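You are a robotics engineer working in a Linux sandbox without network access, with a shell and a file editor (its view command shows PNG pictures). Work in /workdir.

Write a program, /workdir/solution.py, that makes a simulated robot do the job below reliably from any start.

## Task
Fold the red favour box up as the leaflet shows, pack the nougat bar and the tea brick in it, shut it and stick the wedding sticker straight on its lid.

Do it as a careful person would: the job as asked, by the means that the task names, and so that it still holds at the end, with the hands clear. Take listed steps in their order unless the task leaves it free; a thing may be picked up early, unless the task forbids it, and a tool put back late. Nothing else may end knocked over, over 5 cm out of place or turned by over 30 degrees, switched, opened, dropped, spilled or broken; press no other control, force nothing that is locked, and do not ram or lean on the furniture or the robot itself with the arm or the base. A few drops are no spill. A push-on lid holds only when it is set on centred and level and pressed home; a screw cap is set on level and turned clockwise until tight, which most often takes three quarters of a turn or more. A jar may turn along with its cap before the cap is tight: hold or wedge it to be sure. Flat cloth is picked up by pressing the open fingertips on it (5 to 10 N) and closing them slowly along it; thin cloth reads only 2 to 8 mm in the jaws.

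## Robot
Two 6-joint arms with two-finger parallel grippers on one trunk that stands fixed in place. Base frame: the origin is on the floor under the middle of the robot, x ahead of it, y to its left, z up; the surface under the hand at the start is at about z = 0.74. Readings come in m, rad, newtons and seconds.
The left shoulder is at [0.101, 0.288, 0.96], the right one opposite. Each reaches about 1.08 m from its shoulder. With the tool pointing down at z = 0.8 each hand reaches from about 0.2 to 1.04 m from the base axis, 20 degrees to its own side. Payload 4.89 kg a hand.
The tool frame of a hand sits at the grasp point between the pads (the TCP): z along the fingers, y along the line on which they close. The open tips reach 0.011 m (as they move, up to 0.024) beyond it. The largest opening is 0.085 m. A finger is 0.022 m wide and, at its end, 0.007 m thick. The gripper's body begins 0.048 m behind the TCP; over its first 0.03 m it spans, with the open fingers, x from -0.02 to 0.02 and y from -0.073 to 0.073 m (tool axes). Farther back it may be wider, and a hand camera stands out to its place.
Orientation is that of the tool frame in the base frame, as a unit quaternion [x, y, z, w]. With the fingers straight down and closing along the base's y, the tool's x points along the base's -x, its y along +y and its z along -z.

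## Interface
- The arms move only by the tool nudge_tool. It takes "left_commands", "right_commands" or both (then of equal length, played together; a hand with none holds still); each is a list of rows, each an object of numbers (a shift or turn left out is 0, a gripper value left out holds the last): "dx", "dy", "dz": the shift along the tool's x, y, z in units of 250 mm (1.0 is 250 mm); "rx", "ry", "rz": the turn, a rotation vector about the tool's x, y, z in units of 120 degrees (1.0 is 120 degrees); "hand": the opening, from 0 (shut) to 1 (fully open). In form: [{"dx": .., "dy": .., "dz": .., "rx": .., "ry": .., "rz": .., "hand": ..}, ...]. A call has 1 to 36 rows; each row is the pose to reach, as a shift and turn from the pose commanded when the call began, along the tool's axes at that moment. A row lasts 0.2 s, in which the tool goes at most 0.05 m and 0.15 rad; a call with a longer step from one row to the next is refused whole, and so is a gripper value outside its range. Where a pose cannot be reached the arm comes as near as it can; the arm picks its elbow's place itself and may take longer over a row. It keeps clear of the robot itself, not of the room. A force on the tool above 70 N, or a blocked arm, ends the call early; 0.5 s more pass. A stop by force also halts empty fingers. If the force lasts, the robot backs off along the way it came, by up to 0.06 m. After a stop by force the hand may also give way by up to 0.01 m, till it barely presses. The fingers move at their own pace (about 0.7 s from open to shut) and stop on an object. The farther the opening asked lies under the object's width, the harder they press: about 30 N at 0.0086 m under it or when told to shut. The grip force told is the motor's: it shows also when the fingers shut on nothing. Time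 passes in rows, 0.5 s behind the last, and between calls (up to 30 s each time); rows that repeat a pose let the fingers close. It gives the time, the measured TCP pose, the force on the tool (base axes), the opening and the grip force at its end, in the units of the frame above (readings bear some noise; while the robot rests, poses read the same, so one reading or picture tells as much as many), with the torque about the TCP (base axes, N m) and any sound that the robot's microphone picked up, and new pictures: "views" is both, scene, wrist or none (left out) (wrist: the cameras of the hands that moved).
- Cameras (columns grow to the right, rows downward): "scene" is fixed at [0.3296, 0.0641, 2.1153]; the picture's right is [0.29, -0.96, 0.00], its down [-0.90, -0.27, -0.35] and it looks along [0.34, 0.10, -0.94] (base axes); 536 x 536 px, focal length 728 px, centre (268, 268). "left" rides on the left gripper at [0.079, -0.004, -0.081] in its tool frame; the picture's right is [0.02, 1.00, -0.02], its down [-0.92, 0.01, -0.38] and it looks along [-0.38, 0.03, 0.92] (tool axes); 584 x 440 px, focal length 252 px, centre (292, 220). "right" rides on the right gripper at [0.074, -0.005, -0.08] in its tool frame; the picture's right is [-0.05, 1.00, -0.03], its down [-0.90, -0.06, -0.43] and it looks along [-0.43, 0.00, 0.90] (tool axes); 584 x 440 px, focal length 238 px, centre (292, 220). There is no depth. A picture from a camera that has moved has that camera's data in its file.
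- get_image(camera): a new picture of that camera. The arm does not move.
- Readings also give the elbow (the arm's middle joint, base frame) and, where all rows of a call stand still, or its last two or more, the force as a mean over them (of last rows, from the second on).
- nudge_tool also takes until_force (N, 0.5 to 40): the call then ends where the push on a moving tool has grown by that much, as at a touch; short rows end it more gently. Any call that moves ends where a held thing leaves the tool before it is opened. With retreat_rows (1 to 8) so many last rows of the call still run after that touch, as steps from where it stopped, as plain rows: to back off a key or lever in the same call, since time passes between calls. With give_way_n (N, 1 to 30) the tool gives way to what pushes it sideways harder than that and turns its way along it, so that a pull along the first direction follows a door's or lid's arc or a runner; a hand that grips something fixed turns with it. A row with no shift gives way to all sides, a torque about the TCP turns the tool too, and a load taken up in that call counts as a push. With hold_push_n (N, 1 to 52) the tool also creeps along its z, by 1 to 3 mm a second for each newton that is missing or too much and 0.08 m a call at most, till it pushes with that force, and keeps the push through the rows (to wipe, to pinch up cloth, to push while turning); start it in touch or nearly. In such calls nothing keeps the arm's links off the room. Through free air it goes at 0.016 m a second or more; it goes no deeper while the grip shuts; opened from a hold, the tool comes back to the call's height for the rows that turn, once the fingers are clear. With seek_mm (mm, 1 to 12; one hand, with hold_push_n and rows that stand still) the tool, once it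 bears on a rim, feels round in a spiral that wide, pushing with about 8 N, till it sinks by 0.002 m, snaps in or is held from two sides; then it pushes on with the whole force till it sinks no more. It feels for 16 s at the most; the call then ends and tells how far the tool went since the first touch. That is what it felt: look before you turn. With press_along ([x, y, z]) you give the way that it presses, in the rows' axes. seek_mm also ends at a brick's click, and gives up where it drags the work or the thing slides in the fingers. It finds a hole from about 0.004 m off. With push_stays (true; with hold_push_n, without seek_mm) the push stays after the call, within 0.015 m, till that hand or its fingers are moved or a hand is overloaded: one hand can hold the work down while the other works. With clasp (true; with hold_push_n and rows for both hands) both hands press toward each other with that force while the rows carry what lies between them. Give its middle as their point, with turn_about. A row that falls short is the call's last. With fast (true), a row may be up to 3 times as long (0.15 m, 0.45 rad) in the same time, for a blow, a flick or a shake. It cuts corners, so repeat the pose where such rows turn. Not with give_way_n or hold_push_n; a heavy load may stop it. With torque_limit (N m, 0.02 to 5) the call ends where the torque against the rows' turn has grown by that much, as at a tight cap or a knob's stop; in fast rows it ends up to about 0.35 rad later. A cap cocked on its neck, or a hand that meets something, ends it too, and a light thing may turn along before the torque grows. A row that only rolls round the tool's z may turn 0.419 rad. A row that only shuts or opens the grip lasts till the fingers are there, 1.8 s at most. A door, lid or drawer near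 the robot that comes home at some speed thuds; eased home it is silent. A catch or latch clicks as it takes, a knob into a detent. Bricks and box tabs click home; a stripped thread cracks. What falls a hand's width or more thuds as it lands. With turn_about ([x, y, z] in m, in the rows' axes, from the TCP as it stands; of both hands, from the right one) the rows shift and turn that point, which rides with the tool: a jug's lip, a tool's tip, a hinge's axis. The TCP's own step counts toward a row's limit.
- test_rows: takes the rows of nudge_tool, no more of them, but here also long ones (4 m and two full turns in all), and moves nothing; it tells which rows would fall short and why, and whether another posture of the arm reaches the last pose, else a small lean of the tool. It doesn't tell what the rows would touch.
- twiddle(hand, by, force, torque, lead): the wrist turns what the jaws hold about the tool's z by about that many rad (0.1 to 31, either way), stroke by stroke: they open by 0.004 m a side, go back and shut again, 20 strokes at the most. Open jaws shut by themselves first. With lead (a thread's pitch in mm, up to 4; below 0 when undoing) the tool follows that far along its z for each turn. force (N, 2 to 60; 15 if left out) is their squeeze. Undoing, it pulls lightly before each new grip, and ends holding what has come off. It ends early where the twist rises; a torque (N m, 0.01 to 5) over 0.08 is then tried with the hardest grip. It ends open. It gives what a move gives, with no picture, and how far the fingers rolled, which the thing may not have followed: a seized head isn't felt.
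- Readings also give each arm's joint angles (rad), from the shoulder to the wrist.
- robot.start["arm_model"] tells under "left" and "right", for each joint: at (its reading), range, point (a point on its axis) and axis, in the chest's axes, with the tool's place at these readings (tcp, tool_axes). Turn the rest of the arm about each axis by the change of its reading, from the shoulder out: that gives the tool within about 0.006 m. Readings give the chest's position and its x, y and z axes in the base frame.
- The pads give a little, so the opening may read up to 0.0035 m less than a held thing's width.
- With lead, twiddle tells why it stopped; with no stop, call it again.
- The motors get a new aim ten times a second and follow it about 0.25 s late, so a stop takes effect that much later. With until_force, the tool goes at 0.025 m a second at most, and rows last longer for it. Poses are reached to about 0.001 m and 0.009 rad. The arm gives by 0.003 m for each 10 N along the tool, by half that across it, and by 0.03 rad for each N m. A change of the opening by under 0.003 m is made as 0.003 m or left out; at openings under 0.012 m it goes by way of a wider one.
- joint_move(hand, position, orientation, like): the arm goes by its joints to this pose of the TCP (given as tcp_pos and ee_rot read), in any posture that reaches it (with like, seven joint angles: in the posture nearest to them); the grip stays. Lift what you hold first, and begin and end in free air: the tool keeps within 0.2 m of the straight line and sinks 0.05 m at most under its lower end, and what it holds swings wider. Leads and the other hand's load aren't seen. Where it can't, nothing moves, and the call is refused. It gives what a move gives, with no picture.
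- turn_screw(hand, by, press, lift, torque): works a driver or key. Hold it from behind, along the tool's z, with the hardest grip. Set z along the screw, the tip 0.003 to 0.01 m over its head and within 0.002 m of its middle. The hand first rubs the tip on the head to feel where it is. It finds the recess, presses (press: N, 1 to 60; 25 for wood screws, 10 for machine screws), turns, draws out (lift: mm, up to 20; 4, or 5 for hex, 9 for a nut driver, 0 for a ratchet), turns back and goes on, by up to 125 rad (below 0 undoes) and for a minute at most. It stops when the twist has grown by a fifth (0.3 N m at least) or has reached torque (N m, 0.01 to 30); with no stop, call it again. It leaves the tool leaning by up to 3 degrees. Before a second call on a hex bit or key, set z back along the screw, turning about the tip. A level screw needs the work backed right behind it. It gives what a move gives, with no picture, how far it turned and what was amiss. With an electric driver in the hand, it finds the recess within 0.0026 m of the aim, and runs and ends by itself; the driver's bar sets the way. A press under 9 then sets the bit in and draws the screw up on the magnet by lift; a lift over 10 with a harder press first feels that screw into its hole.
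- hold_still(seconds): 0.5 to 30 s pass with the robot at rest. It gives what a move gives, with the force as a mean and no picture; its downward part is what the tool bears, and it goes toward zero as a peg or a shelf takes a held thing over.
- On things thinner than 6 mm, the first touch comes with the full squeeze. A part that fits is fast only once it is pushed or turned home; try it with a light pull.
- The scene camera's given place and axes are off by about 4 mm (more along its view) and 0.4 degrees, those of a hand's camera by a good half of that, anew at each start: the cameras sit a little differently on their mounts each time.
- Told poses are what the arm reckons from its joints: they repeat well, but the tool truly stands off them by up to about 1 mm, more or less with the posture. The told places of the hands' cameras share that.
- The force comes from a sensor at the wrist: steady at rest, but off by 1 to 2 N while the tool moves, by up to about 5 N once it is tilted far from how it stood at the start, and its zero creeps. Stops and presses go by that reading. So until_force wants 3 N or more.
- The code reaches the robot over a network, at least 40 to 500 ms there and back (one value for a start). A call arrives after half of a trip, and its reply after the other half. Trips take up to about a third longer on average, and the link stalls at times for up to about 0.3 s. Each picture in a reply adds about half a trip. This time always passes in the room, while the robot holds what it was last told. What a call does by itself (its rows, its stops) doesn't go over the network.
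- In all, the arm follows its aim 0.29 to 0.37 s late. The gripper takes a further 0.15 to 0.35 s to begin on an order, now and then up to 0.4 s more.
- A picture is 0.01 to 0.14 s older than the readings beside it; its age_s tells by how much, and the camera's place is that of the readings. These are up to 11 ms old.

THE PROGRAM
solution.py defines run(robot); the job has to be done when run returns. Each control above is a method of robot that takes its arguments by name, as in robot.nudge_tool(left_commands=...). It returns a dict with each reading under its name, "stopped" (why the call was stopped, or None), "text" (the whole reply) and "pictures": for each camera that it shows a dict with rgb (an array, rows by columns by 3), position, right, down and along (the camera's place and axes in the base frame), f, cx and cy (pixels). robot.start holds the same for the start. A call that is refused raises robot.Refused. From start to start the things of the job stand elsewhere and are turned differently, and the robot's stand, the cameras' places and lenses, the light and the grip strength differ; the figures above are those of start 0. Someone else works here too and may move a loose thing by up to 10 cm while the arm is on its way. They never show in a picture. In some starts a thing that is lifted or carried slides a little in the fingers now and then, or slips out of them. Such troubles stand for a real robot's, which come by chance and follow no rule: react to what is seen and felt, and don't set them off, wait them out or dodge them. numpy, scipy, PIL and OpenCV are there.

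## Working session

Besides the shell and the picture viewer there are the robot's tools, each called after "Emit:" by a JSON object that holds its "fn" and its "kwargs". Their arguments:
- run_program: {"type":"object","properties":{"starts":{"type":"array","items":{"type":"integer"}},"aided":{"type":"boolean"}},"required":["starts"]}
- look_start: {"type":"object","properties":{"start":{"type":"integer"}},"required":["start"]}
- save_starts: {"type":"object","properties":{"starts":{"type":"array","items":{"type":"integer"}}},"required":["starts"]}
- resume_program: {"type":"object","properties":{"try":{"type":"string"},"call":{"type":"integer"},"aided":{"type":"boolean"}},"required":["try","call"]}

Start 0 reads:
time_s: 0.0
left_tcp_pos: [0.4644, 0.4053, 1.0461]
left_ee_rot: [0.0, 1.0, 0.0, -0.001]
left_ft_force: [0.0, 0.0, 0.0]
left_ft_torque: [0.0, 0.0, 0.0]
left_gripper_width: 0.0852
left_grasp_force: 0.1
left_joint angles: [-0.302, -0.239, 0.0, 2.028, 1.787, 1.571, -0.3]
left_elbow: [-0.034, 0.3831, 1.3729]
right_tcp_pos: [0.6008, -0.0753, 0.9924]
right_ee_rot: [0.0, 1.0, 0.0, 0.0]
right_ft_force: [0.0, 0.0, 0.0]
right_ft_torque: [0.0, 0.0, 0.0]
right_gripper_width: 0.0852
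right_grasp_force: 0.2
right_joint angles: [0.356, 0.372, 0.0, 1.515, 1.887, 1.571, 0.358]
right_elbow: [0.2019, -0.3601, 1.3559]
chest position: [0.0001, 0.0002, 0.96]
chest axes: [[1.0, -0.0001, 0.0], [0.0001, 1.0, 0.0], [0.0, 0.0, 1.0]]
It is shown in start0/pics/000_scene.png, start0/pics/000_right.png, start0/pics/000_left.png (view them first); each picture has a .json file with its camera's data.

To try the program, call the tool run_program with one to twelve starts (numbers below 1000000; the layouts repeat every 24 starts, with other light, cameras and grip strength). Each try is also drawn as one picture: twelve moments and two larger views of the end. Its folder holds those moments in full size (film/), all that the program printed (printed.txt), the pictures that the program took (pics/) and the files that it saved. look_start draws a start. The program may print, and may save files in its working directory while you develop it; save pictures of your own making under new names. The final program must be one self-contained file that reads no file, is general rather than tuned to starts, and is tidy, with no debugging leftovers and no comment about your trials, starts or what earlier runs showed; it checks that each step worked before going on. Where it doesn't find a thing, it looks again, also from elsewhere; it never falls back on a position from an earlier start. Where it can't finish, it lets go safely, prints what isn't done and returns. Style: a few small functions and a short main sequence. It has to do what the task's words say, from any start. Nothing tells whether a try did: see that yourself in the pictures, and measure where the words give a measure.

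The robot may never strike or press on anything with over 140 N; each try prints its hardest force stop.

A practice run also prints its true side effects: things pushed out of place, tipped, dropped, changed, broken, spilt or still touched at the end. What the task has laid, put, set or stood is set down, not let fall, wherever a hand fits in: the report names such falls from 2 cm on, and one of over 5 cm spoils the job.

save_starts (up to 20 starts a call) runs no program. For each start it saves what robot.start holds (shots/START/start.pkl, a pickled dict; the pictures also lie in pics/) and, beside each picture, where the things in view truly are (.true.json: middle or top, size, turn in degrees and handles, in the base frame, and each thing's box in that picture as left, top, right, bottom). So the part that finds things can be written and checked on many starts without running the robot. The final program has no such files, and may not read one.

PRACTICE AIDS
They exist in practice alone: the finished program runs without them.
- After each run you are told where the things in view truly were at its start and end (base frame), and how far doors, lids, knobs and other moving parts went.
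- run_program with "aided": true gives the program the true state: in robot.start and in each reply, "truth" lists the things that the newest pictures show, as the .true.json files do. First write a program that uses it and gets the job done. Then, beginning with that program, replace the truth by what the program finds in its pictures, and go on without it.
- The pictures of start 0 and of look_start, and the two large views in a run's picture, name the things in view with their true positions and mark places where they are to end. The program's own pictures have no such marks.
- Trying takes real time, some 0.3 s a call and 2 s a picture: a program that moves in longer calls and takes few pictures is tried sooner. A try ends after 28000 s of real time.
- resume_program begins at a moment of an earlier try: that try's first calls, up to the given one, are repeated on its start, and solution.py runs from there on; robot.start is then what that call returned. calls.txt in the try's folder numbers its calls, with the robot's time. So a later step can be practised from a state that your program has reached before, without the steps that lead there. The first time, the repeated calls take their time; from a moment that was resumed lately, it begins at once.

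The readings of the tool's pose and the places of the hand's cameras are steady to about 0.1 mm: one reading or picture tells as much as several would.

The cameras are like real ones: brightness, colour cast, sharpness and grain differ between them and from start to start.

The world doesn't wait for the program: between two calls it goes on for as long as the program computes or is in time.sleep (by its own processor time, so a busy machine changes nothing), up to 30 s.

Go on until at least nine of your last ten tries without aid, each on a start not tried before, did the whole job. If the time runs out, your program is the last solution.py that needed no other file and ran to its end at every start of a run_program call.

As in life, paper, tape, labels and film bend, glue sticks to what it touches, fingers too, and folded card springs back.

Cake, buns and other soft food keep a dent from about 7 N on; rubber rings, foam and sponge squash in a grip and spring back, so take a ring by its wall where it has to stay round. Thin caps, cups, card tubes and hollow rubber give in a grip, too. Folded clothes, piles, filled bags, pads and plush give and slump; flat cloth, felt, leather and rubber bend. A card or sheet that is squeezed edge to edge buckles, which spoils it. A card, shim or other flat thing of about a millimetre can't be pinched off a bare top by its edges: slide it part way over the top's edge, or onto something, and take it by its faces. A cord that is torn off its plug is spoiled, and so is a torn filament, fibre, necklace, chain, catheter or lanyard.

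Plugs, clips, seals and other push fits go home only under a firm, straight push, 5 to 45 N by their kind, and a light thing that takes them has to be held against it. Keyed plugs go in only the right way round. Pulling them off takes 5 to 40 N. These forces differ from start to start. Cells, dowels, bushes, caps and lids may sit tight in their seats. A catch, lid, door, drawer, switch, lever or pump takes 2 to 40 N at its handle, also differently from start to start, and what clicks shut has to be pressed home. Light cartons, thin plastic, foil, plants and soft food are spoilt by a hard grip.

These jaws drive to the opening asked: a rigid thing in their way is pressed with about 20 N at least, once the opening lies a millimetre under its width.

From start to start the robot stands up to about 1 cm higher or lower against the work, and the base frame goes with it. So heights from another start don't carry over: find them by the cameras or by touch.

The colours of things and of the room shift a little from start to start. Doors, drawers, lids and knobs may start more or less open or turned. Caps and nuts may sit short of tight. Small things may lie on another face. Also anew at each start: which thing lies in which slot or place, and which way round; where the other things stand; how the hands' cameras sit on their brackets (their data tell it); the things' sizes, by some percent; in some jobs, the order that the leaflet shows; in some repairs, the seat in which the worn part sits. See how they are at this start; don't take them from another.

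```bash
cd /workdir; ls -laR . | head -50; cat start0/pics/*.json; nproc; free -g
```

```text
.:
total 16
drwxr-xr-x  4 agent agent 4096 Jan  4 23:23 .
drwxr-xr-x 22 root  root  4096 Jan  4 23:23 ..
drwxr-xr-x  2 agent agent 4096 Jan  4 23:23 pics
drwxr-xr-x  3 agent agent 4096 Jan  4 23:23 start0

./pics:
total 8
drwxr-xr-x 2 agent agent 4096 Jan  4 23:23 .
drwxr-xr-x 4 agent agent 4096 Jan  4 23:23 ..

./start0:
total 12
drwxr-xr-x 3 agent agent 4096 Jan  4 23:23 .
drwxr-xr-x 4 agent agent 4096 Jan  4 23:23 ..
drwxr-xr-x 2 agent agent 4096 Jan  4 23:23 pics

./start0/pics:
total 1132
drwxr-xr-x 2 agent agent   4096 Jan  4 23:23 .
drwxr-xr-x 3 agent agent   4096 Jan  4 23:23 ..
-rw-r--r-- 1 agent agent    198 Jan  1  1970 000_left.json
-rw-r--r-- 1 agent agent 316141 Jan  1  1970 000_left.png
-rw-r--r-- 1 agent agent    198 Jan  1  1970 000_right.json
-rw-r--r-- 1 agent agent 358706 Jan  1  1970 000_right.png
-rw-r--r-- 1 agent agent    197 Jan  1  1970 000_scene.json
-rw-r--r-- 1 agent agent 457626 Jan  1  1970 000_scene.png
{"position": [0.3868, 0.4022, 1.1286], "right": [-0.0166, 0.9996, 0.0216], "down": [0.9258, 0.0071, 0.3781], "along": [0.3777, 0.0262, -0.9256], "f": 251.9, "cx": 292.0, "cy": 220.0, "age_s": 0.026}{"position": [0.5266, -0.0814, 1.0729], "right": [0.0512, 0.9983, 0.0292], "down": [0.903, -0.0587, 0.4257], "along": [0.4266, 0.0046, -0.9044], "f": 238.4, "cx": 292.0, "cy": 220.0, "age_s": 0.042}{"position": [0.3296, 0.0641, 2.1153], "right": [0.2875, -0.9578, 0.0], "down": [-0.8964, -0.269, -0.3522], "along": [0.3373, 0.1012, -0.9359], "f": 728.3, "cx": 268.0, "cy": 268.0, "age_s": 0.041}2
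               total        used        free      shared  buff/cache   available
Mem:               3           0           3           0           0           3
Swap:              0           0           0
```

View /workdir/start0/pics/000_scene.png

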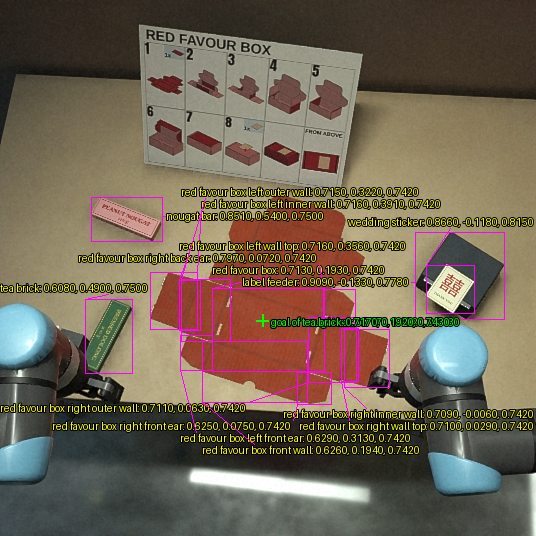

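View /workdir/start0/pics/000_right.png

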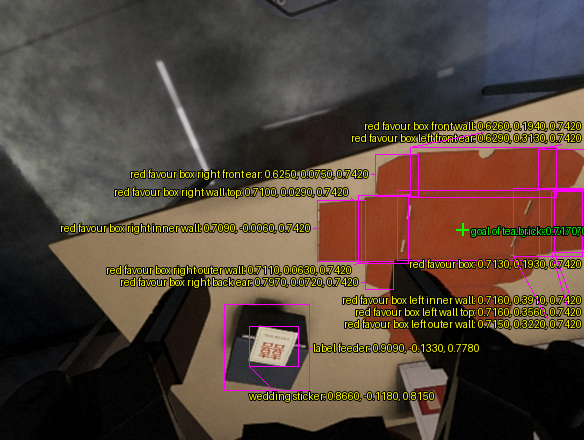

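View /workdir/start0/pics/000_left.png

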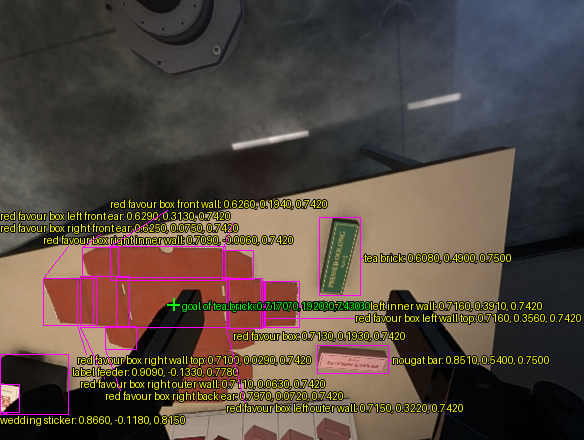

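Emit:
{"fn": "save_starts", "kwargs": {"starts": [0,1,2,3,4,5,6,7,8,9,10,11,12,13,14,15,16,17,18,19]}}

```text
shots/0: start.pkl, pics/000_scene.true.json, pics/000_right.true.json, pics/000_left.true.json
shots/1: start.pkl, pics/000_scene.true.json, pics/000_right.true.json, pics/000_left.true.json
shots/2: start.pkl, pics/000_scene.true.json, pics/000_right.true.json, pics/000_left.true.json
shots/3: start.pkl, pics/000_scene.true.json, pics/000_right.true.json, pics/000_left.true.json
shots/4: start.pkl, pics/000_scene.true.json, pics/000_right.true.json, pics/000_left.true.json
shots/5: start.pkl, pics/000_scene.true.json, pics/000_right.true.json, pics/000_left.true.json
shots/6: start.pkl, pics/000_scene.true.json, pics/000_right.true.json, pics/000_left.true.json
shots/7: start.pkl, pics/000_scene.true.json, pics/000_right.true.json, pics/000_left.true.json
shots/8: start.pkl, pics/000_scene.true.json, pics/000_right.true.json, pics/000_left.true.json
shots/9: start.pkl, pics/000_scene.true.json, pics/000_right.true.json, pics/000_left.true.json
shots/10: start.pkl, pics/000_scene.true.json, pics/000_right.true.json, pics/000_left.true.json
shots/11: start.pkl, pics/000_scene.true.json, pics/000_right.true.json, pics/000_left.true.json
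shots/12: start.pkl, pics/000_scene.true.json, pics/000_right.true.json, pics/000_left.true.json
shots/13: start.pkl, pics/000_scene.true.json, pics/000_right.true.json, pics/000_left.true.json
shots/14: start.pkl, pics/000_scene.true.json, pics/000_right.true.json, pics/000_left.true.json
shots/15: start.pkl, pics/000_scene.true.json, pics/000_right.true.json, pics/000_left.true.json
shots/16: start.pkl, pics/000_scene.true.json, pics/000_right.true.json, pics/000_left.true.json
shots/17: start.pkl, pics/000_scene.true.json, pics/000_right.true.json, pics/000_left.true.json
shots/18: start.pkl, pics/000_scene.true.json, pics/000_right.true.json, pics/000_left.true.json
shots/19: start.pkl, pics/000_scene.true.json, pics/000_right.true.json, pics/000_left.true.json
```

```bash
cd /workdir; ls -R shots/0; python3 -c "
import json
d=json.load(open('shots/0/pics/000_scene.true.json'))
print(type(d))
for k in (d if isinstance(d,list) else d.items()): print(k)
"; python3 -c "
import pickle
d=pickle.load(open('/workdir/shots/0/start.pkl','rb'))
for k,v in d.items():
    if k!='pictures': print(k,':',v)
print({k:list(v.keys()) for k,v in d['pictures'].items()})
"; python3 -V; pip list 2>/dev/null
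```

```text
shots/0:
pics
start.pkl

shots/0/pics:
000_left.json
000_left.png
000_left.true.json
000_right.json
000_right.png
000_right.true.json
000_scene.json
000_scene.png
000_scene.true.json
<class 'dict'>
('time_s', 0.0)
('things', [{'name': 'red favour box', 'centre': [0.713, 0.193, 0.742], 'size': [0.195, 0.112, 0.003], 'yaw': -91.0, 'tilt': 0, 'foot_top_z': [0.74, 0.743], 'box': [212, 288, 324, 371]}, {'name': 'nougat bar', 'centre': [0.851, 0.54, 0.75], 'size': [0.14, 0.042, 0.02], 'yaw': -97.0, 'tilt': 0, 'foot_top_z': [0.74, 0.76], 'box': [91, 197, 162, 241]}, {'name': 'red favour box inside', 'top': [0.717, 0.192, 0.743], 'size': [0.15, 0.085], 'yaw': -91.0}, {'name': 'tea brick', 'centre': [0.608, 0.49, 0.75], 'size': [0.14, 0.042, 0.02], 'yaw': 173.0, 'tilt': 0, 'foot_top_z': [0.74, 0.76], 'box': [85, 299, 132, 373]}, {'name': 'wedding sticker', 'centre': [0.866, -0.118, 0.815], 'size': [0.06, 0.076, 0.0], 'yaw': -109.0, 'tilt': 0, 'foot_top_z': [0.813, 0.816], 'box': [426, 265, 474, 313]}, {'name': 'red favour box right inner wall', 'centre': [0.709, -0.006, 0.742], 'handles': [[0.709, -0.029, 0.742]], 'moves': 'turns', 'axis': [-1.0, 0.02, 0.0], 'pivot': [0.71, 0.025, 0.742], 'now': 0.0, 'shut_open': [90.0, 0.0], 'box': [344, 329, 389, 387]}, {'name': 'red favour box right wall top', 'centre': [0.71, 0.029, 0.742], 'moves': 'turns', 'axis': [-1.0, 0.02, 0.0], 'pivot': [0.71, 0.032, 0.742], 'now': 0.0, 'shut_open': [90.0, 0.0], 'box': [341, 328, 358, 381]}, {'name': 'red favour box right front ear', 'centre': [0.625, 0.075, 0.742], 'handles': [[0.628, 0.056, 0.742]], 'moves': 'turns', 'axis': [-1.0, 0.02, 0.0], 'pivot': [0.623, 0.1, 0.742], 'now': -0.0, 'shut_open': [90.0, 0.0], 'box': [297, 372, 331, 404]}, {'name': 'red favour box right outer wall', 'centre':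 [0.711, 0.063, 0.742], 'moves': 'turns', 'axis': [-1.0, 0.02, 0.0], 'pivot': [0.711, 0.095, 0.742], 'now': -0.0, 'shut_open': [90.0, 0.0], 'box': [308, 317, 356, 382]}, {'name': 'red favour box right back ear', 'centre': [0.797, 0.072, 0.742], 'handles': [[0.793, 0.053, 0.742]], 'moves': 'turns', 'axis': [-1.0, 0.02, 0.0], 'pivot': [0.8, 0.097, 0.742], 'now': 0.0, 'shut_open': [90.0, 0.0], 'box': [323, 289, 355, 322]}, {'name': 'red favour box left front ear', 'centre': [0.629, 0.313, 0.742], 'handles': [[0.633, 0.332, 0.742]], 'moves': 'turns', 'axis': [1.0, -0.02, 0.0], 'pivot': [0.626, 0.288, 0.742], 'now': -0.0, 'shut_open': [90.0, 0.0], 'box': [180, 335, 212, 370]}, {'name': 'red favour box front wall', 'centre': [0.626, 0.194, 0.742], 'moves': 'turns', 'axis': [0.02, 1.0, 0.0], 'pivot': [0.657, 0.194, 0.742], 'now': 0.0, 'shut_open': [90.0, 0.0], 'box': [202, 341, 307, 402]}, {'name': 'label feeder', 'centre': [0.909, -0.133, 0.778], 'size': [0.12, 0.118, 0.075], 'yaw': -109.0, 'tilt': 0, 'foot_top_z': [0.74, 0.815], 'box': [415, 232, 504, 319]}, {'name': 'red favour box left inner wall', 'centre': [0.716, 0.391, 0.742], 'handles': [[0.717, 0.414, 0.742]], 'moves': 'turns', 'axis': [1.0, -0.02, 0.0], 'pivot': [0.716, 0.36, 0.742], 'now': 0.0, 'shut_open': [90.0, 0.0], 'box': [150, 272, 197, 329]}, {'name': 'red favour box left wall top', 'centre': [0.716, 0.356, 0.742], 'moves': 'turns', 'axis': [1.0, -0.02, 0.0], 'pivot': [0.716, 0.353, 0.742], 'now': 0.0, 'shut_open': [90.0, 0.0], 'box': [179, 280, 200, 330]}, {'name': 'red favour box left outer wall', 'centre': [0.715, 0.322, 0.742], 'moves': 'turns', 'axis': [1.0, -0.02, 0.0], 'pivot': [0.715, 0.29, 0.742], 'now': -0.0, 'shut_open': [90.0, 0.0], 'box': [181, 279, 230, 341]}])
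stopped : None
text : time_s: 0.0
left_tcp_pos: [0.4644, 0.4053, 1.0461]
left_ee_rot: [0.0, 1.0, 0.0, -0.001]
left_ft_force: [0.0, 0.0, 0.0]
left_ft_torque: [0.0, 0.0, 0.0]
left_gripper_width: 0.0852
left_grasp_force: 0.1
left_joint angles: [-0.302, -0.239, 0.0, 2.028, 1.787, 1.571, -0.3]
left_elbow: [-0.034, 0.3831, 1.3729]
right_tcp_pos: [0.6008, -0.0753, 0.9924]
right_ee_rot: [0.0, 1.0, 0.0, 0.0]
right_ft_force: [0.0, 0.0, 0.0]
right_ft_torque: [0.0, 0.0, 0.0]
right_gripper_width: 0.0852
right_grasp_force: 0.2
right_joint angles: [0.356, 0.372, 0.0, 1.515, 1.887, 1.571, 0.358]
right_elbow: [0.2019, -0.3601, 1.3559]
chest position: [0.0001, 0.0002, 0.96]
chest axes: [[1.0, -0.0001, 0.0], [0.0001, 1.0, 0.0], [0.0, 0.0, 1.0]]
time_s : 0.0
left_tcp_pos : [0.4644, 0.4053, 1.0461]
left_ee_rot : [0.0, 1.0, 0.0, -0.001]
left_ft_force : [0.0, 0.0, 0.0]
left_ft_torque : [0.0, 0.0, 0.0]
left_gripper_width : 0.0852
left_grasp_force : 0.1
left_joint angles : [-0.302, -0.239, 0.0, 2.028, 1.787, 1.571, -0.3]
left_elbow : [-0.034, 0.3831, 1.3729]
right_tcp_pos : [0.6008, -0.0753, 0.9924]
right_ee_rot : [0.0, 1.0, 0.0, 0.0]
right_ft_force : [0.0, 0.0, 0.0]
right_ft_torque : [0.0, 0.0, 0.0]
right_gripper_width : 0.0852
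right_grasp_force : 0.2
right_joint angles : [0.356, 0.372, 0.0, 1.515, 1.887, 1.571, 0.358]
right_elbow : [0.2019, -0.3601, 1.3559]
chest position : [0.0001, 0.0002, 0.96]
chest axes : [[1.0, -0.0001, 0.0], [0.0001, 1.0, 0.0], [0.0, 0.0, 1.0]]
arm_model : {'left': {'at': [-0.30107, -0.23928, 0.0, 2.02772, 1.78757, 1.57097, -0.30107], 'range': [[-2.96706, 2.96706], [-1.65806, 1.95477], [0.0, 0.0], [0.03491, 2.86234], [-1.15192, 4.76475], [-2.96706, 2.96706], [-3.05433, 3.05433]], 'point': [[0.06, 0.42, 0.0], [0.1009, 0.2882, 0.0], [0.1009, 0.2882, 0.0], [-0.0341, 0.3834, 0.4129], [0.3314, 0.497, 0.3282], [0.3691, 0.3757, 0.3282], [0.4645, 0.4053, 0.2281]], 'axis': [[0.0, 0.0, -1.0], [-0.2966, 0.955, 0.0], [0.0, 0.0, 0.0], [-0.2966, 0.955, 0.0], [0.2966, -0.955, 0.0], [0.955, 0.2966, -0.0009], [0.0009, 0.0001, 1.0]], 'slides': [False, False, False, False, False, False, False], 'tcp': [0.4644, 0.4053, 0.0861], 'tool_axes': [[-1.0, -0.0001, 0.0009], [-0.0001, 1.0, -0.0001], [-0.0009, -0.0001, -1.0]]}, 'right': {'at': [0.35692, 0.37176, 0.0, 1.51425, 1.88688, 1.5708, 0.35709], 'range': [[-2.96706, 2.96706], [-1.65806, 1.95477], [0.0, 0.0], [0.03491, 2.86234], [-1.15192, 4.76475], [-2.96706, 2.96706], [-3.05433, 3.05433]], 'point': [[0.06, -0.42, 0.0], [0.0118, -0.2907, 0.0], [0.0118, -0.2907, 0.0], [0.2022, -0.3595, 0.396], [0.5514, -0.2293, 0.2744], [0.5071, -0.1103, 0.2744], [0.6008, -0.0754, 0.1745]], 'axis': [[0.0, 0.0, 1.0], [-0.3493, 0.937, 0.0], [0.0, 0.0, 0.0], [-0.3493, 0.937, 0.0], [0.3493, -0.937, 0.0], [-0.937, -0.3493, -0.0008], [0.0007, 0.0003, -1.0]], 'slides': [False, False, False, False, False, False, False], 'tcp': [0.6009, -0.0753, 0.0325], 'tool_axes': [[-1.0, 0.0002, -0.0007], [0.0002, 1.0, 0.0003], [0.0007, 0.0003, -1.0]]}}
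{'scene': ['position', 'right', 'down', 'along', 'f', 'cx', 'cy', 'age_s', 'rgb'], 'right': ['position', 'right', 'down', 'along', 'f', 'cx', 'cy', 'age_s', 'rgb'], 'left': ['position', 'right', 'down', 'along', 'f', 'cx', 'cy', 'age_s', 'rgb']}
Python 3.13.15
```

Emit:
{"fn": "save_starts", "kwargs": {"starts": [20,21,22,23,24,25,26,27,28,29,30,31,32,33,34,35,36,37,38,39]}}

```text
shots/20: start.pkl, pics/000_scene.true.json, pics/000_right.true.json, pics/000_left.true.json
shots/21: start.pkl, pics/000_scene.true.json, pics/000_right.true.json, pics/000_left.true.json
shots/22: start.pkl, pics/000_scene.true.json, pics/000_right.true.json, pics/000_left.true.json
shots/23: start.pkl, pics/000_scene.true.json, pics/000_right.true.json, pics/000_left.true.json
shots/24: start.pkl, pics/000_scene.true.json, pics/000_right.true.json, pics/000_left.true.json
shots/25: start.pkl, pics/000_scene.true.json, pics/000_right.true.json, pics/000_left.true.json
shots/26: start.pkl, pics/000_scene.true.json, pics/000_right.true.json, pics/000_left.true.json
shots/27: start.pkl, pics/000_scene.true.json, pics/000_right.true.json, pics/000_left.true.json
shots/28: start.pkl, pics/000_scene.true.json, pics/000_right.true.json, pics/000_left.true.json
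shots/29: start.pkl, pics/000_scene.true.json, pics/000_right.true.json, pics/000_left.true.json
shots/30: start.pkl, pics/000_scene.true.json, pics/000_right.true.json, pics/000_left.true.json
shots/31: start.pkl, pics/000_scene.true.json, pics/000_right.true.json, pics/000_left.true.json
shots/32: start.pkl, pics/000_scene.true.json, pics/000_right.true.json, pics/000_left.true.json
shots/33: start.pkl, pics/000_scene.true.json, pics/000_right.true.json, pics/000_left.true.json
shots/34: start.pkl, pics/000_scene.true.json, pics/000_right.true.json, pics/000_left.true.json
shots/35: start.pkl, pics/000_scene.true.json, pics/000_right.true.json, pics/000_left.true.json
shots/36: start.pkl, pics/000_scene.true.json, pics/000_right.true.json, pics/000_left.true.json
shots/37: start.pkl, pics/000_scene.true.json, pics/000_right.true.json, pics/000_left.true.json
shots/38: start.pkl, pics/000_scene.true.json, pics/000_right.true.json, pics/000_left.true.json
shots/39: start.pkl, pics/000_scene.true.json, pics/000_right.true.json, pics/000_left.true.json
```

```bash
cd /workdir; mkdir -p v; python3 -c "
from PIL import Image
ims=[Image.open(f'shots/{i}/pics/000_scene.png') for i in range(24)]
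print([im.size for im in ims])
for k in range(2):
    W=Image.new('RGB',(4*536,3*536))
    for i in range(12):
        W.paste(ims[k*12+i].resize((536,536)),((i%4)*536,(i//4)*536))
    W.save(f'v/scenes{k}.png')
im=ims[0]
im.crop((120,10,380,200)).resize((1560,1140),Image.BICUBIC).save('v/leaf0.png')
im.crop((130,180,410,420)).resize((1400,1200),Image.BICUBIC).save('v/box0.png')
"; python3 -c "
import numpy, scipy, cv2, PIL; print(numpy.__version__, scipy.__version__, cv2.__version__, PIL.__version__)
import importlib
for m in ['matplotlib','mujoco','sklearn','skimage','torch']:
    try: importlib.import_module(m); print(m,'ok')
    except Exception as e: print(m,'no')
"
```

```text
[(536, 536), (536, 536), (536, 536), (536, 536), (536, 536), (536, 536), (536, 536), (536, 536), (536, 536), (536, 536), (536, 536), (536, 536), (536, 536), (536, 536), (536, 536), (536, 536), (536, 536), (536, 536), (536, 536), (536, 536), (536, 536), (536, 536), (536, 536), (536, 536)]
2.3.5 1.16.1 4.12.0 12.3.0
matplotlib no
mujoco ok
sklearn no
skimage no
torch no
```

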